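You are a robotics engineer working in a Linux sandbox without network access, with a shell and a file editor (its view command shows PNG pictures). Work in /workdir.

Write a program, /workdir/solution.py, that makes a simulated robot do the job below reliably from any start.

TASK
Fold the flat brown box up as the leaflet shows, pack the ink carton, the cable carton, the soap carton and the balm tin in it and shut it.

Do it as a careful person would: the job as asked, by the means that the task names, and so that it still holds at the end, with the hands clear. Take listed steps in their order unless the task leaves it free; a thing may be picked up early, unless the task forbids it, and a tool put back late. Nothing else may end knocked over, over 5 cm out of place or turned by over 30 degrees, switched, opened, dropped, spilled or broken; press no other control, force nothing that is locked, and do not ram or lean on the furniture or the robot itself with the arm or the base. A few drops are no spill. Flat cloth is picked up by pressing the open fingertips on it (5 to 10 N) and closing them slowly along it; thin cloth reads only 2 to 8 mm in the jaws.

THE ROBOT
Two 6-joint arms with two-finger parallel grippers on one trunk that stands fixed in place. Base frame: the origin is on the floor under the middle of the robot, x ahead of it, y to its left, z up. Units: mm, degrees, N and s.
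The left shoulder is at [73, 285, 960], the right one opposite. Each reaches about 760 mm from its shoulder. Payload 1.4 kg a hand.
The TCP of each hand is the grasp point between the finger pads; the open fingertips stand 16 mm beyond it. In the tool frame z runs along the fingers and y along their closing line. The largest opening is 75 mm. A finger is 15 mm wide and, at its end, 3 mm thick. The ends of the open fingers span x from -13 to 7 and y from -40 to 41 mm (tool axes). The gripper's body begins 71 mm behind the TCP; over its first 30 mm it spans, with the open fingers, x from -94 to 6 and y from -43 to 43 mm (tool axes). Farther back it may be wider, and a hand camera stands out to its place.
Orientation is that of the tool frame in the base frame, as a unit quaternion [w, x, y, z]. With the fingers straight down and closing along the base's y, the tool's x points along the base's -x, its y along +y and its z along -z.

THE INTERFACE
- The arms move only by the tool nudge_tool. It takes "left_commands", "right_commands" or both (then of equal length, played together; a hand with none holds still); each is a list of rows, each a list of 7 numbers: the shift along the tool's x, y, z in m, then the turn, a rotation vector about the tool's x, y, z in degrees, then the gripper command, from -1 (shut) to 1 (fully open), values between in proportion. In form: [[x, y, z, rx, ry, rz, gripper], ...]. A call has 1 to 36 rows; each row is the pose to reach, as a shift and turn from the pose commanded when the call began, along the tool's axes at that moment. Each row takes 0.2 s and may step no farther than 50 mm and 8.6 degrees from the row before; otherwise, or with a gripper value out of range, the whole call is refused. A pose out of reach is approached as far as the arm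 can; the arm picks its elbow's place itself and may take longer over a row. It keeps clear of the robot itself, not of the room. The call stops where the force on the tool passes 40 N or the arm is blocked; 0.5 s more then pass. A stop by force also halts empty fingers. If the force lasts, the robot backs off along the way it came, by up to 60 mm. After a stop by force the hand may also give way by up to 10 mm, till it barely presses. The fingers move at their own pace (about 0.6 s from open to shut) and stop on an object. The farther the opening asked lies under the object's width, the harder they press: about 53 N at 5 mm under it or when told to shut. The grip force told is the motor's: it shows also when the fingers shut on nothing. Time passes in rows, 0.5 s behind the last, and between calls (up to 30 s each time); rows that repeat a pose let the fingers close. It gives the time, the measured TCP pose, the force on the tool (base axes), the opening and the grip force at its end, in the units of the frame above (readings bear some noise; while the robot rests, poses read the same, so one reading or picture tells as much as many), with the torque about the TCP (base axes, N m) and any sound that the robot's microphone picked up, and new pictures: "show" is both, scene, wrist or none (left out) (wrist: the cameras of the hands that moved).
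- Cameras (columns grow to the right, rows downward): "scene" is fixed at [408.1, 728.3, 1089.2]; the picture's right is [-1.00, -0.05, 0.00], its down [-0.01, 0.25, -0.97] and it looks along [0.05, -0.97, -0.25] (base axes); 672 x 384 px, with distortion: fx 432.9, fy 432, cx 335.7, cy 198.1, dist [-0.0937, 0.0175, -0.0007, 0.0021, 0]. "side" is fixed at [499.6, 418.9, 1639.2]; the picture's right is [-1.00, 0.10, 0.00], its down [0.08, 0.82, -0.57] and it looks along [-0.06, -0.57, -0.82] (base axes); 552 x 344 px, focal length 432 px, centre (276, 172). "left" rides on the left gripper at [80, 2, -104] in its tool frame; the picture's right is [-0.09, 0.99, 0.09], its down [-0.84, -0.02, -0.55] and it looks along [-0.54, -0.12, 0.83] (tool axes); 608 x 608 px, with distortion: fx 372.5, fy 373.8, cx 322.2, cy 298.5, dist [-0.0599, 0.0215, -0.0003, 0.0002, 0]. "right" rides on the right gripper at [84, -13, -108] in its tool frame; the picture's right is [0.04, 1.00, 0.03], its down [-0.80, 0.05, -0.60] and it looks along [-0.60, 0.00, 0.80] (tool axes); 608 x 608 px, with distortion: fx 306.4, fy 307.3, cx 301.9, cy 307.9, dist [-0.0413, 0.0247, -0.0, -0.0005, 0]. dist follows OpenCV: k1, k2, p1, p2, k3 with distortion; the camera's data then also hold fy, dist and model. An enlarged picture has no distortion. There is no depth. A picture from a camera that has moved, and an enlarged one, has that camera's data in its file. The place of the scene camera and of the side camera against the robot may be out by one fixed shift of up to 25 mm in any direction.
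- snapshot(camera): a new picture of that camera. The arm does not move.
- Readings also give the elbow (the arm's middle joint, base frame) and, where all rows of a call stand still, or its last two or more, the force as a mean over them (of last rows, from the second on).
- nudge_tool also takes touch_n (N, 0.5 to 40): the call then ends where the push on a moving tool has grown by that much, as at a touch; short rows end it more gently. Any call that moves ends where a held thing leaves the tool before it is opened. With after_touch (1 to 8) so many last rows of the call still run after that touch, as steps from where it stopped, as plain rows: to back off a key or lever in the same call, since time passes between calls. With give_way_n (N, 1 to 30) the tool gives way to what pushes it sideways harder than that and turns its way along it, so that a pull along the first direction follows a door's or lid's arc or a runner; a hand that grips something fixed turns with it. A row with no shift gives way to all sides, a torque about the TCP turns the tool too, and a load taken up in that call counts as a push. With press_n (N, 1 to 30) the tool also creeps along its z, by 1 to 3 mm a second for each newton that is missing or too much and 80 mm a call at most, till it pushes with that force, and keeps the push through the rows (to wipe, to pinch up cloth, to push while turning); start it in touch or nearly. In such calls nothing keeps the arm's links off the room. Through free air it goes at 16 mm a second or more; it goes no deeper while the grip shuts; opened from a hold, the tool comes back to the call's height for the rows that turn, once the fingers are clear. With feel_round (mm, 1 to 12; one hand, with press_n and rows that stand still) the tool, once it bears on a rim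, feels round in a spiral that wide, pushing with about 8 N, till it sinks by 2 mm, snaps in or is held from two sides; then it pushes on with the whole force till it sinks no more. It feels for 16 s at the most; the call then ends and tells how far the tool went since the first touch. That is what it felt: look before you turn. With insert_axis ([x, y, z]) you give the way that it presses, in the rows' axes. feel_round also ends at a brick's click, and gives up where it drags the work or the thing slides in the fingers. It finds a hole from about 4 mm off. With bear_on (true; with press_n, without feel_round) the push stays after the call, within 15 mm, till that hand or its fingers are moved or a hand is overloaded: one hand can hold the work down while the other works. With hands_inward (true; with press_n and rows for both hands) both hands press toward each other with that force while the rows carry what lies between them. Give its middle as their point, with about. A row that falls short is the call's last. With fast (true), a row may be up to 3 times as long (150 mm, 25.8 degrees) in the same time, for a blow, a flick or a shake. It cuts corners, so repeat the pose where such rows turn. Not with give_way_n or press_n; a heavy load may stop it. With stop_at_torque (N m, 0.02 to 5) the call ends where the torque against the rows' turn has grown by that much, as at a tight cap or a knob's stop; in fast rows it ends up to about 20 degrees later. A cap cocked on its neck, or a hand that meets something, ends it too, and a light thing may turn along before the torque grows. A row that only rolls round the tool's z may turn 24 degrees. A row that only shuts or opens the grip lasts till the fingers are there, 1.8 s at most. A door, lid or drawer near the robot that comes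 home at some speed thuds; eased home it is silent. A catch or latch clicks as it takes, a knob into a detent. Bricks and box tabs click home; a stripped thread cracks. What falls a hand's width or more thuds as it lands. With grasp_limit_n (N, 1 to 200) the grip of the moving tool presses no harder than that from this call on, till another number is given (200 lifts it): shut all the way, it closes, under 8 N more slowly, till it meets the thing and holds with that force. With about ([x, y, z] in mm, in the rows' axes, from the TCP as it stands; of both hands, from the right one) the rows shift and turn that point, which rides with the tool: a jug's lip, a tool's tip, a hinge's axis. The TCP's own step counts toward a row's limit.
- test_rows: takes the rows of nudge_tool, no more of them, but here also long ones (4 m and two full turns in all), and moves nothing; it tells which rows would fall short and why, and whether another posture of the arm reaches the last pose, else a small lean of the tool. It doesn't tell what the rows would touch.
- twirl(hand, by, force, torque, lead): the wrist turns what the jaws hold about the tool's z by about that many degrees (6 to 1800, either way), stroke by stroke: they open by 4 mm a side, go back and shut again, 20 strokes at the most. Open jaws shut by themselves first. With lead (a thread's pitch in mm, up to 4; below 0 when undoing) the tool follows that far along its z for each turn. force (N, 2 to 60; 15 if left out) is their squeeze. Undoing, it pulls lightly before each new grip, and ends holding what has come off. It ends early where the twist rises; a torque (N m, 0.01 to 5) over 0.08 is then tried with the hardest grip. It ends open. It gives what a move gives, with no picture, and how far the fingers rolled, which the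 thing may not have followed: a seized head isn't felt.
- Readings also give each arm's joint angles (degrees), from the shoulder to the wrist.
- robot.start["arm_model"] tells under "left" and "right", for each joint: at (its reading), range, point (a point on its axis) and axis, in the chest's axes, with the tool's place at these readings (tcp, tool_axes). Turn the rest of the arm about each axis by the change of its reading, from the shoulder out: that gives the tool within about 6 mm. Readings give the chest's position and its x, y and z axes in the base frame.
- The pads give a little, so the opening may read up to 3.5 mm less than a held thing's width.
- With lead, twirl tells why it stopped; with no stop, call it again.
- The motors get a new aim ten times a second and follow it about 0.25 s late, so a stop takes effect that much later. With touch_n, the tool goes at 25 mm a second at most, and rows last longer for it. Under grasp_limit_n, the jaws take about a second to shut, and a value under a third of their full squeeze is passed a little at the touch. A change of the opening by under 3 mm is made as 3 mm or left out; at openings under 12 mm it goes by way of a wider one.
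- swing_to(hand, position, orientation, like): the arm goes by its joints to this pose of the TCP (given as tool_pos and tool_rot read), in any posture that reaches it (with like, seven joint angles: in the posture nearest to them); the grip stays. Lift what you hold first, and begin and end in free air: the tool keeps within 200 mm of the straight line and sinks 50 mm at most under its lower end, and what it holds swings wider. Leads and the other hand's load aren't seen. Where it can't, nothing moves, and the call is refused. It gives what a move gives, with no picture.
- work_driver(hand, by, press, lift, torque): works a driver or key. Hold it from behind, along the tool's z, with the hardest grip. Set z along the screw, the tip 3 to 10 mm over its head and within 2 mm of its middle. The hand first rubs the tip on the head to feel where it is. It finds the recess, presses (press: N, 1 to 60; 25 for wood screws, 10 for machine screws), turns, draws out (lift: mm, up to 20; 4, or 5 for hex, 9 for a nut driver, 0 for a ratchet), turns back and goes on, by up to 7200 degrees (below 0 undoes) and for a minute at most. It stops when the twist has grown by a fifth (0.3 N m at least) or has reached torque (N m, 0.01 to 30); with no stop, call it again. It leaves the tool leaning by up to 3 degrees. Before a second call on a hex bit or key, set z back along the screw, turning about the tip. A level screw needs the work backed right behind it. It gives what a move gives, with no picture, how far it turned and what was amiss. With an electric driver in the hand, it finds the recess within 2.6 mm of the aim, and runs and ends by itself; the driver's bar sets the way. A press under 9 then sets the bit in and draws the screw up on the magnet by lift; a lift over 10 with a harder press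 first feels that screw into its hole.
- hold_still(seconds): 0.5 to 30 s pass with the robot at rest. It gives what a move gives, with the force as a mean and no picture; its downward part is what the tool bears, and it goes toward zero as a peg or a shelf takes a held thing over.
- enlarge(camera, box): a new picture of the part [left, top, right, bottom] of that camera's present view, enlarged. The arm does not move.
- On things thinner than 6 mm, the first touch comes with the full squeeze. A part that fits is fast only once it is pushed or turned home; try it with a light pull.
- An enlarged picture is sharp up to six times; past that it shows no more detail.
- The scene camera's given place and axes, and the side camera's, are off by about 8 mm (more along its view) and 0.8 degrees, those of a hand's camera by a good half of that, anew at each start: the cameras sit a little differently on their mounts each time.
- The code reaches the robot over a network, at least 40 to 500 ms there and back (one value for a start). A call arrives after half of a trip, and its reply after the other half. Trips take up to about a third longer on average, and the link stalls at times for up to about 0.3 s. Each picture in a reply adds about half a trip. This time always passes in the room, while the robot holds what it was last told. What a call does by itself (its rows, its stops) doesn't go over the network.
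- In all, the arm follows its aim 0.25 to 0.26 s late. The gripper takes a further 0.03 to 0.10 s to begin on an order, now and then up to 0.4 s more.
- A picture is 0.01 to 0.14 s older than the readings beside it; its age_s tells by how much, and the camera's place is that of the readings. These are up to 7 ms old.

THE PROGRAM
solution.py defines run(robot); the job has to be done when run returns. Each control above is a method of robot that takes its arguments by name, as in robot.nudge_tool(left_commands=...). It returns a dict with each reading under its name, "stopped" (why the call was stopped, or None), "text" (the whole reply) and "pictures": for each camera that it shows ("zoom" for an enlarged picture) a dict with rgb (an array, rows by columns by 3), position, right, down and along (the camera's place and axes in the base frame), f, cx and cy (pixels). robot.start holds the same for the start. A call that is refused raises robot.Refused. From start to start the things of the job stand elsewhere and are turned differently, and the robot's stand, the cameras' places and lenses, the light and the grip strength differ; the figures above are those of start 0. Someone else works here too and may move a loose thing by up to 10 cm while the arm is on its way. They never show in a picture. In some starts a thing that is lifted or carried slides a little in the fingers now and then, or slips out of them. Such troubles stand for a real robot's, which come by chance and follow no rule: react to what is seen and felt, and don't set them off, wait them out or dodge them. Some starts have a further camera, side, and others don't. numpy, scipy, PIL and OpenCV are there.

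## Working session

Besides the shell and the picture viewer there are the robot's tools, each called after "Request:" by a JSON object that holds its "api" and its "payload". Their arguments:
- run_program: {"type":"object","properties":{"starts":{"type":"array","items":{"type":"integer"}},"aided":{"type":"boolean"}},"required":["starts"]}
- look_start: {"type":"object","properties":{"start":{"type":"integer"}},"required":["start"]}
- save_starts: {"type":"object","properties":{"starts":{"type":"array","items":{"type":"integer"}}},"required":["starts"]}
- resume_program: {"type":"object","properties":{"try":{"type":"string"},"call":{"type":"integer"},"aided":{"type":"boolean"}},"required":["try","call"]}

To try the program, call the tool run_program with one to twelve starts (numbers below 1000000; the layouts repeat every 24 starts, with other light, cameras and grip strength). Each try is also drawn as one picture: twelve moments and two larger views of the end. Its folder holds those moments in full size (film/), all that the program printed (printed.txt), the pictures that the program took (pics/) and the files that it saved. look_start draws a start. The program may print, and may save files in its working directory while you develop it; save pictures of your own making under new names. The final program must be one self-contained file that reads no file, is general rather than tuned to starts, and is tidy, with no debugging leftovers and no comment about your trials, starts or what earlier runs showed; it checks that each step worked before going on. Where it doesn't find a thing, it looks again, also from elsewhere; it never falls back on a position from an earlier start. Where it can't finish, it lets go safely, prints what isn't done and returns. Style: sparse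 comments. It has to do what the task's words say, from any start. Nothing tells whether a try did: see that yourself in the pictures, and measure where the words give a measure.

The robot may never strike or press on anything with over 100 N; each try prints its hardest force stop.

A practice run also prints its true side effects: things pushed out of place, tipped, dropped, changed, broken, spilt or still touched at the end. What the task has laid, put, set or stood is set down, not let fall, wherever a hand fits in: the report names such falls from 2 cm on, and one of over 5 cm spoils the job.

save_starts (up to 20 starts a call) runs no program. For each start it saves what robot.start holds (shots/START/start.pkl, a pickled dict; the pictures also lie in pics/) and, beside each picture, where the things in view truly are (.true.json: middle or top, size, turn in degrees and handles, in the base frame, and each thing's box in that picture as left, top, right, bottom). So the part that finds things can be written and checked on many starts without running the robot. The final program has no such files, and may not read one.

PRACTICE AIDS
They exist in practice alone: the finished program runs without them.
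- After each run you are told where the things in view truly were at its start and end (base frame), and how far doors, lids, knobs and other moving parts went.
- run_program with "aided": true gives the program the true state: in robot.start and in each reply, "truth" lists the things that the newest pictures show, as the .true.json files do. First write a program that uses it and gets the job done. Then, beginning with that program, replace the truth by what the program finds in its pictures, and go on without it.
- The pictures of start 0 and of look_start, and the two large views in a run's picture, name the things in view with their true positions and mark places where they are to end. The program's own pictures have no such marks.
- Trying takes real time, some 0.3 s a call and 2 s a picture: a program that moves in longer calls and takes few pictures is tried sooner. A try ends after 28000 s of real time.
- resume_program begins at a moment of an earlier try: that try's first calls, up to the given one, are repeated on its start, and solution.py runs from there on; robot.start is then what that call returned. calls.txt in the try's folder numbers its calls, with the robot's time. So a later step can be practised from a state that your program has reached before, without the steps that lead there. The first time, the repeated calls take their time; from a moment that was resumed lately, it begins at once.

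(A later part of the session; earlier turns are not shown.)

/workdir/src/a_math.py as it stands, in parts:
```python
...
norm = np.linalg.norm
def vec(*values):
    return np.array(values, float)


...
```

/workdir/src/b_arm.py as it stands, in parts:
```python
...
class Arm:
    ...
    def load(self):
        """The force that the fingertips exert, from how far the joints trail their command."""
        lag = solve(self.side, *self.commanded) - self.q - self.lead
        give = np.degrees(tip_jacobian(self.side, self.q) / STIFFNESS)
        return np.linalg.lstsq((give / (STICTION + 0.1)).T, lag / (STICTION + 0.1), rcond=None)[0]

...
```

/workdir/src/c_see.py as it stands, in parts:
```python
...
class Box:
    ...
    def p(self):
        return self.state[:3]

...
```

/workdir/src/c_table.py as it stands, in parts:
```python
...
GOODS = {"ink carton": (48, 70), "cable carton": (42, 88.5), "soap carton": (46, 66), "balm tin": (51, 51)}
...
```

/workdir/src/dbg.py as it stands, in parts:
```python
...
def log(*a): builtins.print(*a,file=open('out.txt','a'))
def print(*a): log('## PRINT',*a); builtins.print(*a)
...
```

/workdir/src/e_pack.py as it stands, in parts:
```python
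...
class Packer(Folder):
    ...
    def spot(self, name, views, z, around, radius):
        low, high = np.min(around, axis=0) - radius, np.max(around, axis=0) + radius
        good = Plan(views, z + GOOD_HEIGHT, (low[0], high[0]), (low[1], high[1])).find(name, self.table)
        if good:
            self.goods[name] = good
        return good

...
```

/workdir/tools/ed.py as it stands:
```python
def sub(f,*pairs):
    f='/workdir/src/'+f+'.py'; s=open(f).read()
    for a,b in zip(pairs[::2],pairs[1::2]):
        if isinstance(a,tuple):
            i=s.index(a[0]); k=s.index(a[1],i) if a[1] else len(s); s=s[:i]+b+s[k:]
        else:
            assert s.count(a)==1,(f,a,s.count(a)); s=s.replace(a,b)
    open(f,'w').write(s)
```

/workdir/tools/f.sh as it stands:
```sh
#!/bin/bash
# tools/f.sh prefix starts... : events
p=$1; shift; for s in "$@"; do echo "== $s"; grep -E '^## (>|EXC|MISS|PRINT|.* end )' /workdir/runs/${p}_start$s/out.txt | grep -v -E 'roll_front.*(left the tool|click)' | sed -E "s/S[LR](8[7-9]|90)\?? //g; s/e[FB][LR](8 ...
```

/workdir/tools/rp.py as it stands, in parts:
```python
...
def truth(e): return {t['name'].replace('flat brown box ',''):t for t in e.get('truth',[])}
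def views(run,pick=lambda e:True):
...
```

```bash
cd /workdir; N=6 C=150 tools/f.sh 066 25 28 31 32 33 34 35 36 39 40 42 43; grep -n -E '^##' runs/066_start32/out.txt | tail -32 | cut -c1-140 | sed -E 's/\|.*//'
```

```text
== 25
> 366 close_lid/lower_lid (left hand): left the tool
385 1012s end | 364,-10,742,-90,0 F89? T88 I91? B88? L92? fl87? wL94 wR90
== 28
> 371 close_lid/lower_lid (left hand): left the tool
390 967s end | 360,-8,739,-88,0 F89 T88 I91? B88? L94? fl86? wL94 wR91
== 31
365 864s end | 374,-7,737,-88,0 F89 T88 I91? B89? L93? fl87? wL99 wR90
== 32
> 45 shift/carry (left hand): left the tool
> 64 shift/carry (left hand): left the tool
PRINT Stopped: the balm tin was not found. 
MISS 361 None
365 769s end | 346,-3,738,-89,0 F89? T89 I90? B40? L9?
== 33
387 914s end | 370,-7,739,-90,0 F89? T88 I91? B88? L92? fl88? wL99 wR91
== 34
375 901s end | 366,23,741,-90,0 F89 T88 I91? B88? L93? fl87 wL97 wR92
== 35
370 946s end | 373,-2,746,-87,0 F89 T89 I90? B88? L93? fl87? wL99 wR90
== 36
383 946s end | 381,-7,749,-90,0 F89? T88 I91? B88? L93? fl87 wL98 wR91
== 39
> 342 close_lid/lower_lid (left hand): left the tool
> 347 close_lid/lower_lid (left hand): left the tool
366 943s end | 374,23,738,-87,0 F89 T90 I89? B88? L94? fl85? wL94 wR92
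== 40
373 1035s end | 379,-8,732,-87,0 F89 T88 I91? B89? L93? fl87? wL98 wR93
== 42
365 924s end | 371,-12,747,-89,0 F89 T89 I91? B88? L94? fl86? wL97 wR92
== 43
367 888s end | 369,14,742,-88,0 F89 T88 I91? B88? L94? fl86 wL98 wR93
203:## 230 505s locate() 
204:## box 401,-29,738,-90 err [ 1.1 -0.6  0.  -0.3] sup 0.85 
213:## 240 538s locate(front,top) 
214:## box 399,-27,738,-90 err [ 0.2 -0.7  0.  -0.5] sup 0.80 T57/49 I7/16
215:## 240 538s raise_front(right) 
226:## > 250 roll_front/lock_front heard: click, click
230:## 253 581s roll_front(right) 
233:## 257 588s locate() 
234:## box 400,-26,738,-91 err [ 1.3 -0.   0.  -0.5] sup 0.91 
245:## 267 618s raise_lid(right) 
250:## 273 629s locate(back,lid) 
251:## box 336,-6,738,-89 err [ 0.7  0.1  0.  -0.3] sup 0.86 
258:## 285 644s search(cable carton) 
259:## 285 644s shift(cable carton) 
260:## good cable carton 359,222,738 err 1,1,0,0 tilt 0  inbox -228,27,7
262:## 288 647s locate() 
263:## box 335,-6,738,-89 err [-0.3 -0.1  0.  -0.3] sup 0.88 
273:## 300 668s shift(cable carton) 
274:## good cable carton 358,32,741 err 3,-2,0,0 tilt 0  inbox -40,19,10
277:## 304 674s locate() 
278:## box 337,-6,738,-90 err [ 0.8  0.2  0.  -0.5] sup 0.88 
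288:## 316 697s shift(ink carton) 
289:## good ink carton 361,-44,741 err 20,2,0,-3 tilt 18  inbox 39,3,22
292:## 320 702s locate() 
293:## box 338,-7,738,-90 err [ 0.4 -0.3  0.  -0.6] sup 0.87 
303:## 332 724s shift(soap carton) 
304:## good soap carton 350,-48,759 err 12,1,2,-4 tilt 17  inbox 43,-1,38
307:## 336 729s locate() 
308:## box 338,-6,738,-90 err [ 0.7  0.   0.  -0.5] sup 0.88 
319:## PRINT Stopped: the balm tin was not found. Not done: packing, shutting the lid.
320:## MISS 361 None
325:## 365 769s end 
```

```bash
cd /workdir && sed -n 250,324p runs/066_start32/out.txt | sed -E 's/S[LR][0-9]+\?? //g; s/e[FB][LR][0-9]+\?? //g' | cut -c1-170; ls runs/066_start32/pics | tail -42 | tr '\n' ' '; cat src/c_table.py
```

```text
## 273 629s locate(back,lid) | 344,-3,738,-89,0 F89? T89 I90 B42? L10?
## box 336,-6,738,-89 err [ 0.7  0.1  0.  -0.3] sup 0.86 
274 reach/travel L -227,2,164 d 0,0,2 f 0,2,-8 g73 R 333,-71,192 d 0,-1,0 f 0,0,0 g39 | 344,-3,738,-89,0 F89 T89 I90 B42 L10
275 shift/reach L -226,2,79 d 1,-1,-1 f 0,0,1 g73 | 344,-3,738,-89,0 F89 T89 I90 B42 L10
277 shift/shift L -226,13,32 d 2,-2,-1 f 0,0,1 g73 | 344,-3,738,-89,0 F89 T89 I90 B42 L10
279 look_from/rise L -226,15,162 d 1,0,0 f 0,1,-4 g73 | 344,-3,738,-89,0 F89 T89 I90 B42 L10
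280 look_from/travel L -285,77,192 d 1,0,0 f 0,0,0 g0 R 275,70,191 d 1,0,-1 f 0,0,0 g0 | 344,-3,738,-89,0 L10
283 look_from/travel L -305,-35,211 d 1,-2,0 f 0,2,5 g0 R 292,-41,212 d -1,-1,0 f 0,0,-1 g0 | 344,-3,738,-89,0 T89
## 285 644s search(cable carton) | 344,-3,738,-89,0 F89? T89 I90? B42? L10?
## 285 644s shift(cable carton) | 344,-3,738,-89,0 F89? T89 I90? B42? L10?
## good cable carton 359,222,738 err 1,1,0,0 tilt 0  inbox -228,27,7
286 look_from/travel L -189,-35,161 d 1,-1,-1 f -6,0,5 g0 R 190,-38,160 d 1,1,-2 f -1,0,0 g0 | 344,-3,738,-89,0 T89 I90
## 288 647s locate() | 344,-3,738,-89,0 F89? T89 I90 B42? L10?
## box 335,-6,738,-89 err [-0.3 -0.1  0.  -0.3] sup 0.88 
289 reach/travel L -227,1,163 d 1,0,1 f 0,1,-5 g75 R 332,-70,192 d -1,-1,0 f 0,0,-1 g39 | 344,-3,738,-89,0 F89 T89 I90 B42 L10
290 shift/reach L -227,1,79 d 0,0,-1 f 0,0,1 g75 | 344,-3,738,-89,0 F89 T89 I90 B42 L10
292 shift/shift L -227,15,31 d 1,-1,-1 f 0,-1,5 g75 | 344,-3,738,-89,0 F89 T89 I90 B42 L10
294 shift/shift L -228,10,2 d 0,-5,-2 f 0,-1,7 g59 | 344,-3,738,-89,0 F89 T89 I90 B42 L10
295 pinch/grip L -228,13,2 d 0,-3,-2 f 0,-1,7 g43 | 344,-3,738,-89,0 F89 T89 I90 B42 L10
296 shift/carry L -39,5,69 d -1,-2,-1 f 0,0,2 g42 | 344,-3,738,-89,0 F89 T89 I90 B42
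297 shift/carry L -39,6,7 d -1,-1,-1 f 0,0,1 g42 | 345,-3,738,-89,0 F89 T89 I90 B40
298 shift/shift L -38,6,6 d 0,-1,-2 f 0,0,3 g53 | 345,-3,738,-89,0 F89 T89 I90 B40
299 shift/shift L -38,-8,95 d 0,-1,0 f 0,0,0 g74 | 345,-3,738,-89,0 F89 T89 I90 B40
## 300 668s shift(cable carton) | 345,-3,738,-89,0 F89 T89 I90 B40 L10?
## good cable carton 358,32,741 err 3,-2,0,0 tilt 0  inbox -40,19,10
301 look_from/rise L -37,-6,163 d 1,0,1 f 0,0,-2 g74 | 345,-3,738,-89,0 F89 T89 I90 B40 L9
302 look_from/travel L -189,-33,160 d 2,0,-1 f -8,-1,6 g0 R 190,-37,159 d 1,1,-2 f 0,0,0 g0 | 345,-3,738,-89,0 T89 I90
## 304 674s locate() | 345,-3,738,-89,0 F89? T89 I90 B40? L9?
## box 337,-6,738,-90 err [ 0.8  0.2  0.  -0.5] sup 0.88 
305 reach/travel L -346,-66,192 d 1,-1,0 f 0,0,2 g40 R 288,129,161 d -1,0,-1 f 0,0,0 g73 | 345,-3,738,-89,0 B40 L9
306 shift/reach R 289,130,80 d -1,1,0 f 0,0,-2 g73 | 345,-3,738,-89,0 B40 L9
308 shift/shift R 311,140,31 d 0,0,-1 f 0,-1,3 g73 | 345,-3,738,-89,0 B40 L9
310 shift/shift R 311,138,2 d 0,-2,-2 f -1,-1,5 g67 | 345,-3,738,-89,0 B40 L9
311 pinch/grip R 311,138,0 d 0,-2,-4 f -1,-1,6 g46 | 345,-3,738,-89,0 B40 L9
312 shift/carry R 40,7,68 d 2,0,-2 f 0,-1,4 g46 | 345,-3,738,-89,0 F89 T89 I90 B40
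313 shift/carry R 40,5,10 d 2,-3,2 f -1,2,-7 g46 | 346,-3,738,-89,0 F89 T89 I90 B40
314 shift/shift R 37,8,6 d -1,0,-1 f 1,-1,3 g58 | 346,-3,738,-89,0 F89 T89 I90 B40
315 shift/shift R 37,-7,95 d -1,0,0 f 0,1,-3 g74 | 346,-3,738,-89,0 F89 T89 I90 B40
## 316 697s shift(ink carton) | 346,-3,738,-89,0 F89 T89 I90 B40 L9?
## good ink carton 361,-44,741 err 20,2,0,-3 tilt 18  inbox 39,3,22
317 look_from/rise R 38,-7,160 d 0,-1,-2 f 1,-1,4 g74 | 346,-3,738,-89,0 F89 T89 I90 B40 L9
318 look_from/travel L -189,-36,159 d 1,0,-2 f -6,-1,5 g0 R 190,-39,159 d 0,0,-3 f 4,-1,3 g0 | 346,-3,738,-89,0 T89 I90
## 320 702s locate() | 346,-3,738,-89,0 F89? T89 I90 B40? L9?
## box 338,-7,738,-90 err [ 0.4 -0.3  0.  -0.6] sup 0.87 
321 reach/travel L -346,-68,192 d 1,-2,1 f 0,0,0 g39 R 287,-65,162 d 0,0,1 f 0,1,-5 g73 | 346,-3,738,-89,0 F89 T89 I90
322 shift/reach R 288,-64,81 d 0,1,-1 f 0,-1,7 g73 | 346,-3,738,-89,0 F89 T89 I90 B40
324 shift/shift R 293,-54,31 d 0,0,-1 f 0,-1,6 g73 | 346,-3,738,-89,0 F89 T89 I90 B40
326 shift/shift R 293,-55,2 d 1,-2,-2 f 0,-1,9 g73 | 346,-3,738,-89,0 F89 T89 I90 B40
327 pinch/grip R 293,-53,2 d 1,-1,-2 f 0,-1,10 g49 | 346,-3,738,-89,0 F89 T89 I90 B40
328 shift/carry R 39,6,69 d 1,0,0 f 0,0,0 g49 | 346,-3,738,-89,0 F89 T89 I90 B40
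329 shift/carry R 41,0,28 d 3,-6,3 f -1,1,-6 g50 | 346,-3,738,-89,0 F89 T89 I90 B40
330 shift/shift R 38,7,23 d 0,1,-2 f 1,0,4 g61 | 346,-3,738,-89,0 F89 T89 I90 B40
331 shift/shift R 39,-2,113 d 1,-1,-1 f 0,0,2 g75 | 346,-3,738,-89,0 F89 T89 I90 B40 L9
## 332 724s shift(soap carton) | 346,-3,738,-89,0 F89 T89 I90 B40 L9
## good soap carton 350,-48,759 err 12,1,2,-4 tilt 17  inbox 43,-1,38
333 look_from/rise R 38,-1,160 d 0,0,-2 f 1,0,5 g75 | 346,-3,738,-89,0 F89 T89 I90 B40 L9
334 look_from/travel L -190,-38,160 d 0,-1,-2 f -1,0,1 g0 R 189,-37,160 d 0,2,-2 f 5,-1,4 g0 | 346,-3,738,-89,0 T89 I90
## 336 729s locate() | 346,-3,738,-89,0 F89? T89 I90 B40? L9?
## box 338,-6,738,-90 err [ 0.7  0.   0.  -0.5] sup 0.88 
337 reach/travel L -232,56,161 d 1,0,-1 f 0,0,0 g73 R 333,-72,192 d 0,-1,0 f 0,0,0 g40 | 346,-3,738,-89,0 T89 B40 L9
338 shift/reach L -232,57,78 d 0,1,-1 f 0,-1,3 g73 | 346,-3,738,-89,0 T89 I90 B40 L9
340 look_from/rise L -232,56,161 d 0,0,0 f 0,0,1 g73 | 346,-3,738,-89,0 T89 B40 L9
341 look_from/travel L -284,71,191 d 2,-3,-1 f 0,1,6 g0 R 274,68,192 d 0,-1,0 f 0,0,0 g0 | 346,-3,738,-89,0 L9
344 look_from/travel L -306,-38,212 d 0,-2,0 f 0,2,5 g0 R 294,-42,212 d 0,-1,0 f 0,0,1 g0 | 346,-3,738,-89,0 T89
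347 look_from/travel L -275,143,191 d 0,-1,-1 f 0,0,0 g0 R 265,139,190 d 1,0,-2 f 0,-1,3 g0 | 346,-3,738,-89,0 L9
350 look_from/travel L -201,-58,213 d 0,-1,1 f -1,0,-5 g0 R 190,-61,213 d 1,-1,1 f 0,0,-3 g0 | 346,-3,738,-89,0 T89 I90
353 look_from/travel L -171,-47,172 d 1,0,0 f -1,5,-2 g0 R 158,-50,171 d 0,-1,-1 f 0,9,-4 g0 | 346,-3,738,-89,0 F89 T89 I90
356 look_from/travel L -307,-36,212 d 0,0,0 f 0,0,-2 g0 R 292,-42,211 d -1,-1,-1 f 0,1,5 g0 | 346,-3,738,-89,0 T89
359 look_from/travel L -196,-7,160 d 1,0,-2 f -3,0,3 g0 R 183,-10,160 d 0,0,-2 f 2,0,2 g0 | 346,-3,738,-89,0 T89 I90
## PRINT Stopped: the balm tin was not found. Not done: packing, shutting the lid.
## MISS 361 None
362 retreat/retreat L -196,-7,159 d 0,0,-1 f -4,-1,3 g0 R 184,-9,158 d 0,1,-1 f 2,-1,1 g0 | 346,-3,738,-89,0 T89 I90
363 retreat/retreat L -196,-7,159 d 0,0,-1 f -4,-1,3 g0 R 184,-9,158 d 0,1,-2 f 3,-1,2 g0 | 346,-3,738,-89,0 T89 I90
364 retreat/retreat L -227,-12,192 d 2,0,2 f -4,0,2 g0 R 214,-15,191 d -2,0,1 f 4,-1,3 g0 | 346,-3,738,-89,0 T89 I90
365 whole/travel L -345,-67,192 d 1,-1,0 f 0,0,-2 g39 R 332,-71,192 d -1,0,0 f 0,0,-3 g40 | 346,-3,738,-89,0 T89
366_right.json 366_right.png 369_right.json 369_right.png 371_right.json 371_right.png 378_right.json 378_right.png 381_left.json 381_left.png 382_right.json 382_right.png 385_left.json 385_left.png 388_left.json 388_left.png 389_right.json 389_right.png 392_left.json 392_left.png 393_right.json 393_right.png 395_left.json 395_left.png 396_right.json 396_right.png 398_left.json 398_left.png 399_right.json 399_right.png 401_left.json 401_left.png 402_right.json 402_right.png 404_left.json 404_left.png 405_right.json 405_right.png 407_left.json 407_left.png 408_right.json 408_right.png # ----------------------------------------------------------------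 the table and the goods

GOODS = {"ink carton": (48, 70), "cable carton": (42, 88.5), "soap carton": (46, 66), "balm tin": (51, 51)}
WHITE = "cable carton"
GOOD_HEIGHT = 18
CELL = 2


def disc(diameter):
    return cv2.getStructuringElement(cv2.MORPH_ELLIPSE, (int(diameter / CELL) | 1,) * 2)


def opened(image, size):
    return cv2.morphologyEx(image, cv2.MORPH_OPEN, disc(size))


def closed(image, size):
    return cv2.morphologyEx(image, cv2.MORPH_CLOSE, disc(size))


def matched(image, shape):
    return cv2.filter2D(image, -1, np.float32(shape), borderType=cv2.BORDER_CONSTANT)


def looks_like(name, colours):
    r, g, b = np.moveaxis(np.log(colours + 6), -1, 0)
    if name == "ink carton":
        mask = (b - r > 0.3) & (b > g)
    elif name == "soap carton":
        mask = (r - g > 0.17) & (r - g < 0.85) & (b - g > -0.15 * (r - g)) & (b < r)
    elif name == "balm tin":
        mask = (g - r > 0.07) & (g - b > 0.1)
    else:
        mask = (g - opened(closed(g, 10), 58) > 0.22) & (abs(r - b) < 0.2) & (abs(r - g) < 0.15)
    mask = opened(closed(np.uint8(mask), 12), 18) if name == WHITE else closed(np.uint8(mask), 12)
    for loop in cv2.findContours(mask, cv2.RETR_EXTERNAL, cv2.CHAIN_APPROX_SIMPLE)[0]:
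        if max(cv2.boundingRect(loop)[2:]) * CELL < 140:
            cv2.fillConvexPoly(mask, cv2.convexHull(loop), 1)
    return opened(mask, 10)


class Good:
    """p is the middle of its underside; yaw is the direction of its width."""

    def __init__(self, name, p, yaw, scale=1.0, clear=True):
        self.name, self.p, self.yaw, self.scale, self.clear = name, vec(*p), yaw, scale, clear
        self.width, self.length = scale * vec(*GOODS[name])
        self.round, self.checked = self.width == self.length, False

    def outline(self):
        ring = np.arange(0, 360, 15)
        shape = np.c_[cos(ring), sin(ring), 0 * ring] if self.round else block((-1, 1), (-1, 1), [0])[[0, 1, 3, 2]]
        return self.p + shape * (self.width / 2, self.length / 2, 0) @ turn(Z * self.yaw).T

    def turned(self, other):
        return 0 if self.round else wrap(other.yaw - self.yaw, 180)


class Plan:
    """The pictures laid out on a level plane, in cells."""

    def __init__(self, views, z, xs=(100, 800), ys=(-560, 620)):
        self.points = grid(xs, ys, z, CELL)
        self.views = views
        self.seen = [view.sees(self.points) for view in views]
        self.colours = [sample(view.colours(), view.project(self.points)) for view in views]

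    def cells(self, points):
        return np.round((points - self.points[0, 0])[..., :2] / CELL).astype(np.int32)

    def index(self, points):
        columns, rows = self.cells(points).T
        return rows.clip(0, self.points.shape[0] - 1), columns.clip(0, self.points.shape[1] - 1)

    def fill(self, *outlines):
        mask = np.zeros(self.points.shape[:2], np.uint8)
        for outline in outlines:
            cv2.fillPoly(mask, [self.cells(outline)], 1)
        return mask

    def vote(self, layers):
        """The mean over the pictures, in which steep views count more."""
        weights = [seen * ((view.p - self.points)[..., 2] / norm(view.p - self.points, axis=-1)) ** 4
                   for view, seen in zip(self.views, self.seen)]
        return (sum(w * layer for w, layer in zip(weights, layers)) / (sum(weights) + 0.01)).astype(np.float32)

    def slopes(self):
        """The way in which the pictures get whiter at each cell; of full length at a sharp edge."""
        layers = []
        for colours, seen in zip(self.colours, self.seen):
            slope = np.array(np.gradient(cv2.GaussianBlur(closed(np.log(colours.min(-1) + 6), 14), (0, 0), 0.7))[::-1])
            size = norm(slope, axis=0)
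            layers.append(slope * size / (size ** 2 + 0.03 ** 2) * cv2.erode(np.uint8(seen), disc(6)))
        return np.dstack(self.vote(layers))

    def find(self, name, table):
        """The good whose top lies in this plane, or None. The white one is told by its edges as well as its colour."""
        masks = [looks_like(name, colours) for colours in self.colours]
        votes, half, guesses = self.vote(masks), 32, []
        slopes = self.slopes() if name == WHITE else None
        for yaw in range(0, 180, 6):
            inside = self.fill(Good(name, self.points[half, half], yaw, 0.97).outline())[:2 * half + 1, :2 * half + 1]
            band = cv2.dilate(inside, disc(30)) - cv2.dilate(inside, disc(10))
            scores = matched(votes, inside / inside.sum() - 1.5 * band / band.sum())
            if name == WHITE:
                rim = np.gradient(np.float32(inside))[::-1]
                scores = 0.3 * scores + 0.7 * sum(matched(slopes[..., k], rim[k]) for k in (0, 1)) / norm(rim, axis=0).sum()
            _, score, _, (column, row) = cv2.minMaxLoc(scores * (table.inset(self.points) > -15))
            guesses.append((score, *self.points[row, column], yaw))
        score, x, y, z, yaw = max(guesses)
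        if score < 0.4:
            return None
        guess = Good(name, (x, y, z), yaw)
        x, y, yaw, scale = self.fit_rim(guess, slopes) if name == WHITE else self.fit_hull(guess, masks)
        return Good(name, (x, y, z - GOOD_HEIGHT), yaw, scale, score > 0.62)

    def fit_rim(self, guess, slopes):
        points, outward = dotted([tuple(p[:2]) for p in Good(guess.name, (0, 0, 0), 0).outline()[::-1]])
        slopes = cv2.GaussianBlur(slopes, (0, 0), 0.8)

        def errors(state):
            R = turn(Z * state[2])
            cells = ((state[3] * points @ R.T - self.points[0, 0])[:, :2] + state[:2]) / CELL
            found = [map_coordinates(slopes[..., k], cells.T[::-1], order=1) for k in (0, 1)]
            return np.r_[1 + (found * (R @ outward.T)[:2]).sum(0), (state[3] - 1) * 10]

        return least_squares(errors, (*guess.p[:2], guess.yaw, 1), x_scale=(1, 1, 2, 0.03), max_nfev=30).x

    def fit_hull(self, guess, masks):
        ring, z = np.arange(0, 360, 15), guess.p[2]
        ways, reaches = np.c_[cos(ring), sin(ring), 0 * ring].T, []
        inside = self.fill(guess.outline())
        for view, mask, seen in zip(self.views, masks, self.seen):
            if seen[inside > 0].all() and mask[inside > 0].mean() > 0.6:
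                reaches.append((view.p, (self.points[mask * cv2.dilate(inside, disc(50)) > 0] @ ways).max(0) + CELL / 2))

        def errors(state):
            top, out = Good(guess.name, (*state[:2], z), state[2], state[3]).outline(), [[(state[3] - 1) * 30]]
            for eye, reach in reaches:
                foot = eye + (top - eye) * (eye[2] - z) / (eye[2] - z + GOOD_HEIGHT)
                out.append(((np.vstack([top, foot]) @ ways).max(0) - reach) * unit(eye - top[0])[2] ** 2)
            return np.concatenate(out)

        fits = [least_squares(errors, (*guess.p[:2], guess.yaw + a, 1), loss="cauchy", x_scale=(1, 1, 2, 0.03)) for a in (0, 60, 120)]
        return min(fits, key=lambda fit: fit.cost).x


class Table(Plan):
    """Its near and right edge, and where things stand on it."""

    def __init__(self, views, box):
        super().__init__(views, box.p[2])
        things, slopes = [], []
        for colours, seen in zip(self.colours, self.seen):
            logs = np.log(colours + 6)
            level = cv2.GaussianBlur(logs[..., 1], (0, 0), 1)
            dark = cv2.morphologyEx(opened(level, 58), cv2.MORPH_CLOSE, np.ones((71, 71))) - level > 0.45
            things.append((np.ptp(logs, axis=-1) > 0.25) | dark | (level - opened(level, 30) > 0.25))
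            slopes.append(np.clip(np.gradient(level), -0.05, 0.05) * cv2.erode(np.uint8(seen & ~is_card(colours)), disc(14)))
        self.taken = np.uint8(self.vote(things) > 0.5)
        self.edges = [self.edge(self.vote([slope[k] for slope in slopes]), heading, box.p) for k, heading in ((1, 0), (0, 90))]

    def edge(self, rise, heading, inside):
        """Inward normal and offset of the first sharp line beyond which the pictures are darker."""
        lines = []
        for angle in np.arange(heading - 15, heading + 15, 0.5):
            normal = vec(cos(angle), sin(angle), 0)
            beyond = np.int32((inside - self.points) @ normal / CELL)
            near = (beyond > 0) & (beyond < 250) & (abs((self.points - inside) @ np.cross(Z, normal)) < 330)
            sums = np.bincount(beyond[near], rise[near], 250)
            lines += [(sums[k] - max(sums[k - 6], 0), k, angle) for k in range(50, 250)]
        strong = [line for least in [0.55 * max(lines)[0]] for line in lines if line[0] >= least]
        first = min(k for _, k, _ in strong)
        _, k, angle = max(line for line in strong if line[1] < first + 8)
        normal = vec(cos(angle), sin(angle), 0)
        return normal, inside @ normal - CELL * k

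    def inset(self, points):
        return np.minimum(*[points @ normal - offset for normal, offset in self.edges])

    def forget(self, outlines):
        """Leaves only the things that are no part of the job."""
        self.taken = opened(self.taken * (1 - cv2.dilate(self.fill(*outlines), disc(50))) * (self.inset(self.points) > 25), 12)
        self.views = self.seen = self.colours = []
```

```bash
cd /workdir && cat > tools/track.py <<'E'
import sys,pickle,numpy as np
f=open(f'/workdir/runs/{sys.argv[1]}/log.pkl','rb'); last={}
while True:
    try: e=pickle.load(f)
    except EOFError: break
    for t in e.get('truth',[]):
        if t['name'] in sys.argv[2:]:
            c=np.array(t['centre'])
            if t['name'] not in last or np.linalg.norm(c-last[t['name']])>6:
                print(e['n'],e['tag'],t['name'],c.round(),t.get('yaw'),t.get('tilt')); last[t['name']]=c
E
python tools/track.py 066_start32 'balm tin' 'cable carton' 'flat brown box' | head -50; grep -E '^## (good|.*shift|.*search|.*lay_out|>)' runs/066_start32/out.txt | cut -c1-110 | head -30; cat tools/k.py
```

```text
0 start flat brown box [296. -70. 738.] -101.0 0
0 start cable carton [318. 167. 745.] -77.0 0
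0 start balm tin [441. 138. 746.] 108.0 0
32 shift/carry cable carton [369. 223. 779.] -89.0 1
33 shift/carry cable carton [367. 223. 751.] -90.0 1
34 shift/shift cable carton [368. 223. 745.] -89.0 0
45 shift/carry balm tin [421. 181. 754.] 113.0 21
64 shift/carry balm tin [412. 224. 763.] 119.0 0
78 lay_out/drag flat brown box [385. -32. 738.] -94.0 0
86 lay_out/drag flat brown box [406. -26. 738.] -92.0 0
216 at_workplace/tip_forward flat brown box [367. -24. 797.] -101.0 63
217 at_workplace/tip_forward flat brown box [416. -18. 740.] -99.0 1
225 at_workplace/straighten flat brown box [409. -25. 739.] -90.0 1
260 open_lid/hold flat brown box [350.  -5. 739.] -89.0 1
262 open_lid/raise_lid flat brown box [347.  -4. 752.] -89.0 11
264 open_lid/raise_lid flat brown box [354.  -1. 739.] -87.0 1
268 open_lid/let_go flat brown box [344.  -3. 738.] -89.0 0
296 shift/carry cable carton [361.  37. 810.] -90.0 3
296 shift/carry balm tin [406.  34. 826.] 116.0 3
297 shift/carry cable carton [363.  37. 748.] -90.0 0
297 shift/carry balm tin [387. -12. 749.] 117.0 0
## 36 68s shift(cable carton) | 296,-70,738,-101,0 
## good cable carton 362,219,738 err 3,-1,0,-1 tilt 0  inbox -301,15,7
## > 45 shift/carry stopped in row 8 (left hand): the held thing left the tool; the commanded pose is now the 
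## 56 95s search(balm tin) | 296,-70,738,-101,0 
## 56 95s shift(balm tin) | 296,-70,738,-101,0 
## good balm tin 416,175,738 err 5,-3,2,0 tilt 21  inbox -270,75,16
## > 64 shift/carry stopped in row 7 (left hand): the held thing left the tool; the commanded pose is now the 
## 75 119s search(balm tin) | 296,-70,738,-101,0 
## 75 119s shift(balm tin) | 296,-70,738,-101,0 
## good balm tin 413,216,738 err 10,-5,-18,0 tilt 0  inbox -311,58,25
## 115 181s lay_out() | 406,-26,738,-92,0 
## > 250 roll_front/lock_front heard: click, click
## 285 644s search(cable carton) | 344,-3,738,-89,0 SL89 SR89 eFL90 eFR90 eBL87 eBR88 F89? T89 I90? B42? L10?
## 285 644s shift(cable carton) | 344,-3,738,-89,0 SL89 SR89 eFL90 eFR90 eBL87 eBR88 F89? T89 I90? B42? L10?
## good cable carton 359,222,738 err 1,1,0,0 tilt 0  inbox -228,27,7
## 300 668s shift(cable carton) | 345,-3,738,-89,0 SL89 SR89 eFL90 eFR90 eBL87 eBR88 F89 T89 I90 B40 L10?
## good cable carton 358,32,741 err 3,-2,0,0 tilt 0  inbox -40,19,10
## 316 697s shift(ink carton) | 346,-3,738,-89,0 SL89 SR89 eFL90 eFR90 eBL87 eBR88 F89 T89 I90 B40 L9?
## good ink carton 361,-44,741 err 20,2,0,-3 tilt 18  inbox 39,3,22
## 332 724s shift(soap carton) | 346,-3,738,-89,0 SL89? SR89 eFL90 eFR90 eBL87 eBR88 F89 T89 I90 B40 L9
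## good soap carton 350,-48,759 err 12,1,2,-4 tilt 17  inbox 43,-1,38
import sys; sys.path.insert(0,'tools')
from rp import *
def mk(cx,cy,yaw,z=741):
    R=Replay.__new__(Replay); R.start=pickle.load(open('shots/19/start.pkl','rb')); b=Body(R); j=Job(b); j.box=Box((cx,cy,z,0,0,yaw)); return j,b,b.left,b.right
def survey(run):
    """job after the survey (state 24), its views, truth moved into the program's frame"""
    L=entries(run); st=pickle.load(open(rundir(run)+'/st_24.pkl','rb')); R=Replay(run); b=Body(R); j=Job(b); V=[]
    for a,d in zip(b.arms,st['arms']): vars(a).update(thaw(d,b))
    vars(j).update(thaw(st['job'],b)); T={}
    for e in L:
        if e['n']>24: break
        T.update(truth(e))
        if 'state' in e:
            for a,d in zip(b.arms,e['state']['arms']): vars(a).update({k:d[k] for k in('q','slack','reading','gap')})
            V+=[View(rgb(e)['pictures'][a.name],a,b.other(a)) for a in b.arms if a.name in e['pictures']]
    t=T['flat brown box']; c=vec(*t['centre'][:2],t['foot_top_z'][0]); dy=j.box.state[5]-t['yaw']
    for k,t in T.items():
        if 'centre' in t: t['p']=j.box.p+turn(Z*dy)@(t['centre']-c); t['a']=t.get('yaw',0)+dy
    return j,V,T
```

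```bash
cd /workdir && grep -H -E '^## > .*carry' runs/0[56]*/out.txt | cut -c1-120; cat tools/rp.py; cat tools/plan.py
```

```text
runs/058_start3/out.txt:## > 32 shift/carry stopped in row 10 (left hand): the held thing left the tool; the commanded p
runs/058_start3/out.txt:## > 51 shift/carry stopped in row 6 (left hand): the held thing left the tool; the commanded po
runs/058_start3/out.txt:## > 83 shift/carry stopped in row 8 (left hand): the held thing left the tool; the commanded po
runs/059_start3/out.txt:## > 320 shift/carry stopped in row 9 (left hand): the held thing left the tool; the commanded p
runs/060_start10/out.txt:## > 359 shift/carry heard: click, click, thud
runs/061_start2/out.txt:## > 245 shift/carry stopped in row 13 (left hand): the held thing left the tool; the commanded 
runs/064_start6/out.txt:## > 85 shift/carry stopped in row 5 (left hand): the force on the tool passed its limit at 42 N
runs/065_start24/out.txt:## > 356 shift/carry stopped in row 4 (right hand): the held thing left the tool; the commanded
runs/065_start27/out.txt:## > 291 shift/carry stopped in row 12 (left hand): the held thing left the tool; the commanded
runs/066_start32/out.txt:## > 45 shift/carry stopped in row 8 (left hand): the held thing left the tool; the commanded p
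runs/066_start32/out.txt:## > 64 shift/carry stopped in row 7 (left hand): the held thing left the tool; the commanded p
"""offline: G=prog(); views(run) gives (entry,job,View) for each picture, with the program's state at that time"""
import sys,os,glob,pickle,cv2,numpy as np,json
sys.path.insert(0,'/workdir/tools'); from lg import readlog
exec(''.join(open(f).read() for f in sorted(glob.glob('/workdir/src/[a-e]_*.py'))+['/workdir/src/dbg.py'])); print=log=builtins.print
def rundir(n): return sorted(glob.glob(f'/workdir/runs/{n}'))[0]
def entries(run):
    run=rundir(run); L=readlog(run)
    for cam in('left','right','scene','side'):
        es=[e for e in L if cam in e['pictures']]; fs=sorted(glob.glob(f'{run}/pics/*_{cam}.png'),key=lambda f:int(os.path.basename(f).split('_')[0]))
        for e,f in zip(es[::-1],fs[::-1]): e['pictures'][cam]['file']=f
    return L
def rgb(e):
    e=dict(e); e['pictures']={k:{**p,'rgb':cv2.imread(p['file'])[:,:,::-1].copy()} for k,p in e['pictures'].items() if 'file' in p}; return e
class Replay:
    Refused=Exception
    def __init__(s,run,n=0): s.L=[e for e in entries(run) if e['n']>=n]; s.start=[e for e in entries(run) if e['n']<=max(n,s.L[0]['n']) and 'left_tool_pos' in e][-1]; s.i=0
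    def __getattr__(s,name):
        def f(**k): s.i+=1; return rgb(s.L[s.i])
        return f
def truth(e): return {t['name'].replace('flat brown box ',''):t for t in e.get('truth',[])}
def views(run,pick=lambda e:True):
    L=entries(run); R=Replay.__new__(Replay); R.start=[e for e in L if 'left_tool_pos' in e][0]
    for e in L:
        if 'state' in e and pick(e):
            b=Body(R); j=Job(b)
            for a,d in zip(b.arms,e['state']['arms']): vars(a).update(thaw(d,b))
            vars(j).update(thaw(e['state']['job'],b))
            for a in b.arms:
                if a.name in e['pictures']: yield e,j,View(rgb(e)['pictures'][a.name],a,b.other(a))
def draw(v,box=None,text=''):
    im=np.clip(v.colours(),0,255).astype('u1')[:,:,::-1].copy(); cv2.drawContours(im,cv2.findContours(v.hidden,1,2)[0],-1,(255,0,0),1)
    if box:
        loc,ch,_=silhouette(v,box); P=box.place(loc,OWNER); u=v.project(P)
        for k in np.flatnonzero(v.faces(P)): cv2.circle(im,tuple(np.round(u[k]).astype(int).tolist()),1 if k in ch else 0,(0,255,0) if k in ch else (0,255,255),-1)
    cv2.putText(im,text,(4,20),0,.7,(0,255,255),2); return im
def mont(ims,cols=4,w=480,out='/tmp/m.png'):
    ims=[cv2.resize(i,(w,w*i.shape[0]//i.shape[1]),interpolation=cv2.INTER_AREA) for i in ims]; ims+=[ims[0]*0]*(-len(ims)%cols)
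    cv2.imwrite(out,np.vstack([np.hstack(ims[i:i+cols]) for i in range(0,len(ims),cols)]))
import sys; sys.path.insert(0,'/workdir/tools')
from dry import *
import dry as D
def load(s):
    f=f'/tmp/sv{s}.pkl'
    if not os.path.exists(f):
        j,V,T=survey(f'025_start{s}' if s<12 else sorted(glob.glob(f'runs/*_start{s}/st_24.pkl'))[0].split('/')[1]); tb=Table(V,j.box); P=Plan(V,j.box.p[2]+18); G={n:P.find(n,tb) for n in GOODS}
        tb.forget(j.box.outlines()+[g.outline() for g in G.values()]); tb.views=tb.seen=tb.colours=None
        pickle.dump(freeze([j.box,tb,G]),open(f,'wb'))
    j,b,l,r=dry(400); j.box,j.table,j.goods=thaw(pickle.load(open(f,'rb')),b); b.robot.quiet=True
    for a in b.arms: a.goal=j.rest(a)
    return j,b,l,r
if __name__=='__main__':
  D.clear=lambda j,p:((99,''),{})
  ims=[]
  for s in map(int,sys.argv[1:]):
    j,b,l,r=load(s); tb=j.table; im=np.full(tb.taken.shape+(3,),90,'u1'); im[tb.inset(tb.points)<0]=30; im[tb.taken>0]=(0,0,160); out=[]
    P=lambda o,c:cv2.polylines(im,[tb.cells(x) for x in o],True,c)
    P(j.box.outlines(),(60,120,160)); P([g.outline() for g in j.goods.values()],(0,255,255))
    j.locate=lambda *a:j.look_from([OVERVIEW]); b.look=lambda *a:[]; j.spot=lambda n,*a:j.goods[n]
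    def carry(good,g,spin,place,end):
        out.append(f'{good.name[:4]}:{g.arm.name[0]} t{g.tilt} r{g.roll} s{spin:.0f}>{end:.0f}'+'!'*(g.room<20)); w=good.width; good.width=0; Packer.carry(j,good,g,spin,place,end); good.width=w; j.goods[good.name]=place
        if j.box['front']<45: P([place.outline()],(0,255,0)); P([np.array([good.p,place.p])],(255,255,255))
    j.carry=carry; b.grip=lambda a,f:47
    mv=j.move
    def pull(g):
        seen=[]
        j.move=lambda p,*a,**k:(seen.append(p),mv(p,*a,**k)); Packer.pull(j,g); j.move=mv; a,c=[list(p.values())[0] for p in seen if isinstance(list(p.values())[0],list)][0]
        j.goods[g.name]=Good(g.name,g.p+c.p-a.p,g.yaw,g.scale); out.append(f'PULL {g.name[:4]} {ii(c.p-a.p)}'); P([j.goods[g.name].outline()],(255,0,255))
    j.pull=pull; t0=time.time()
    try:
        t=j.workplace(); P(t.outlines(),(255,160,60)); out.append(f'@{ii(t.p[:2])} aw{j.awkward(t):.0f}'); j.clear_for(t); out.append('|')
        j.box=Box((348,15,t.p[2],0,0,-90,90,90,90,44,10,0,*[90,0,88,88]*2)); j.pack()
    except Failed as e: out.append('FAILED '+str(e)+str([f.name for f in traceback.extract_tb(sys.exc_info()[2])]))
    print(s,'; '.join(out),'%.0fs %.0fs'%(b.robot.t,time.time()-t0)); ims.append(im.transpose(1,0,2)[::-1,::-1].copy())
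  mont(ims,4,480)
```

```bash
cd /workdir && python - <<'E'
import sys; sys.path.insert(0,'tools')
from ed import sub
sub('c_table','scale=1.0, clear=True','scale=1.0, score=1.0','self.scale, self.clear = name, vec(*p), yaw, scale, clear','self.scale, self.score = name, vec(*p), yaw, scale, score','yaw, scale, score > 0.62)','yaw, scale, score)')
sub('e_pack','new and new.clear','new and new.score > 0.62')
E
cat > /tmp/lv.py <<'E'
import sys; sys.path.insert(0,'/workdir/tools')
from rp import *
for run,a,b,name in [('066_start32',48,56,'balm tin'),('066_start32',66,75,'balm tin'),('066_start32',279,285,'cable carton'),('066_start32',279,285,'ink carton'),('066_start32',279,285,'soap carton'),('066_start32',279,285,'balm tin'),('066_start32',340,346,'soap carton'),('066_start32',340,346,'cable carton'),('065_start27',293,303,None),('065_start24',358,368,None)]:
    V=[];T={}
    for e,j,v in views(run,lambda e:a<=e['n']<=b): V.append(v); T.update(truth(e))
    for n in [name] if name else GOODS:
        if n not in T: continue
        t=T[n]; out=[]
        for dz in (-9,0,9,18,27,36):
            g=j.spot(n,V,j.box.p[2]+dz,[t['centre']],100); out.append('%.2f'%g.score if g else '-')
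        print(run,a,n,len(V),'foot',round(t['centre'][2]-8-j.box.p[2]),'tilt',t['tilt'],out)
E
python /tmp/lv.py
```

```text
066_start32 48 balm tin 4 foot 8 tilt 21 ['0.93', '0.91', '0.91', '0.88', '0.83', '0.76']
066_start32 66 balm tin 4 foot 17 tilt 0 ['0.88', '0.96', '0.97', '0.94', '0.91', '0.87']
066_start32 279 cable carton 4 foot -1 tilt 0 ['0.65', '0.65', '0.63', '0.58', '0.55', '0.53']
066_start32 279 ink carton 4 foot -1 tilt 0 ['0.98', '0.98', '0.96', '0.93', '0.89', '0.83']
066_start32 279 soap carton 4 foot -1 tilt 0 ['0.93', '0.96', '0.96', '0.96', '0.94', '0.91']
066_start32 279 balm tin 4 foot 17 tilt 0 ['0.89', '0.94', '0.96', '0.96', '0.92', '0.86']
066_start32 340 soap carton 4 foot 30 tilt 17 ['-', '0.46', '0.50', '0.54', '0.55', '0.55']
066_start32 340 cable carton 4 foot 2 tilt 0 ['0.55', '0.85', '0.62', '0.50', '0.50', '0.64']
065_start27 293 ink carton 4 foot 1 tilt 0 ['0.85', '0.90', '0.91', '0.90', '0.87', '0.83']
065_start27 293 cable carton 4 foot 4 tilt 0 ['0.80', '0.95', '0.83', '0.78', '0.76', '0.76']
065_start27 293 soap carton 4 foot 1 tilt 0 ['0.76', '0.81', '0.84', '0.90', '0.90', '0.90']
065_start27 293 balm tin 4 foot 1 tilt 0 ['0.88', '0.91', '0.90', '0.87', '0.83', '0.79']
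065_start24 358 ink carton 4 foot 4 tilt 0 ['-', '-', '-', '-', '-', '-']
065_start24 358 cable carton 4 foot 4 tilt 0 ['0.73', '0.91', '0.80', '0.80', '0.75', '0.71']
065_start24 358 soap carton 4 foot 22 tilt 0 ['0.43', '0.64', '0.73', '0.67', '0.71', '0.68']
065_start24 358 balm tin 4 foot 2 tilt 0 ['0.99', '0.99', '0.97', '0.92', '0.89', '0.84']
```

```bash
cd /workdir && cat > tools/jumps.py <<'E'
import sys,pickle,numpy as np,glob
for r in sorted(glob.glob('/workdir/runs/'+sys.argv[1]+'/log.pkl')):
  f=open(r,'rb'); last={}; tags=[]
  while True:
    try: e=pickle.load(f)
    except EOFError: break
    tags.append(e['tag'])
    for t in e.get('truth',[]):
        n=t['name']
        if n in('flat brown box','ink carton','cable carton','soap carton','balm tin','hub cover'):
            c=np.array(t['centre'])
            if n in last and np.linalg.norm(c-last[n][0])>22:
                s=' '.join(tags[last[n][1]:])
                if not any(k in s for k in('carry','pull','drag','tip_f','hold','straighten')): print(r.split('/')[3],e['n'],e['tag'],n,last[n][0].round(),(c-last[n][0]).round())
            last[n]=c,len(tags)
E
python tools/jumps.py '06[0-6]*' | head -40
```

```text
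060_start1 251 retreat/retreat flat brown box [432. -25. 742.] [-12. -18.  30.]
060_start1 252 retreat/rise flat brown box [420. -43. 772.] [ 15.  -2. -30.]
060_start10 286 retreat/retreat flat brown box [404.  30. 741.] [-12. -18.  30.]
060_start10 287 retreat/rise flat brown box [392.  12. 771.] [ 28.   3. -30.]
060_start10 387 shift/shift balm tin [339.  66. 771.] [ -1.  -5. -22.]
061_start0 329 shift/shift cable carton [382. 365. 749.] [-25. -46.   0.]
061_start1 241 shift/shift cable carton [437. 270. 749.] [ 12. -94.   0.]
062_start10 331 retreat/retreat flat brown box [399.  22. 741.] [-10. -19.  19.]
062_start11 241 shift/shift ink carton [650. 166. 753.] [ 77. -17.   0.]
062_start19 276 shift/reach soap carton [331. 285. 750.] [25. 30.  0.]
062_start19 277 shift/look soap carton [356. 315. 750.] [26. 31.  0.]
064_start13 382 fold_wings/hem cable carton [381.  34. 755.] [-21. -11.   2.]
064_start13 382 fold_wings/hem balm tin [391.  28. 772.] [-20.  -9.   2.]
064_start13 398 close_lid/lower_lid flat brown box [373.  -3. 745.] [-10.  62.   0.]
064_start13 398 close_lid/lower_lid ink carton [386. -40. 755.] [-9. 62.  0.]
064_start13 398 close_lid/lower_lid cable carton [373.  34. 755.] [-10.  62.   0.]
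064_start13 398 close_lid/lower_lid soap carton [396. -43. 774.] [-9. 62.  0.]
064_start13 398 close_lid/lower_lid balm tin [385.  30. 772.] [-9. 62.  0.]
064_start14 26 shift/reach balm tin [405. -89. 743.] [-48.  14.   0.]
064_start14 28 reach/rise balm tin [343. -71. 743.] [-35.  10.   0.]
064_start14 339 fold_wings/hem balm tin [388. -17. 762.] [-20.  10.   1.]
064_start14 392 close_lid/shut ink carton [389.  58. 745.] [-22.   1.   0.]
064_start14 392 close_lid/shut soap carton [388.  60. 763.] [-22.   1.   0.]
064_start17 345 fold_wings/hem flat brown box [368.  15. 750.] [-16. -16.   1.]
064_start17 345 fold_wings/hem cable carton [378.  54. 761.] [-24. -14.   0.]
064_start17 345 fold_wings/hem balm tin [376.  54. 780.] [-24. -16.   0.]
064_start17 361 close_lid/lower_lid flat brown box [354.   0. 750.] [-6. 64.  0.]
064_start17 361 close_lid/lower_lid ink carton [368. -40. 761.] [-3. 65.  0.]
064_start17 361 close_lid/lower_lid cable carton [357.  40. 761.] [-8. 65.  0.]
064_start17 361 close_lid/lower_lid soap carton [373. -41. 779.] [-4. 66.  0.]
064_start17 361 close_lid/lower_lid balm tin [359.  39. 780.] [-8. 64.  0.]
064_start4 285 shift/shift ink carton [369. 245. 746.] [ 7. 62.  0.]
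064_start6 26 shift/reach balm tin [ 346. -127.  740.] [ 50. -44.   0.]
064_start6 86 shift/hop soap carton [415. 495. 741.] [ 107. -662.    1.]
066_start36 271 shift/shift ink carton [397. 215. 757.] [-37. -86.   0.]
066_start42 39 shift/reach balm tin [ 645. -195.  755.] [-52. -23.   0.]
```

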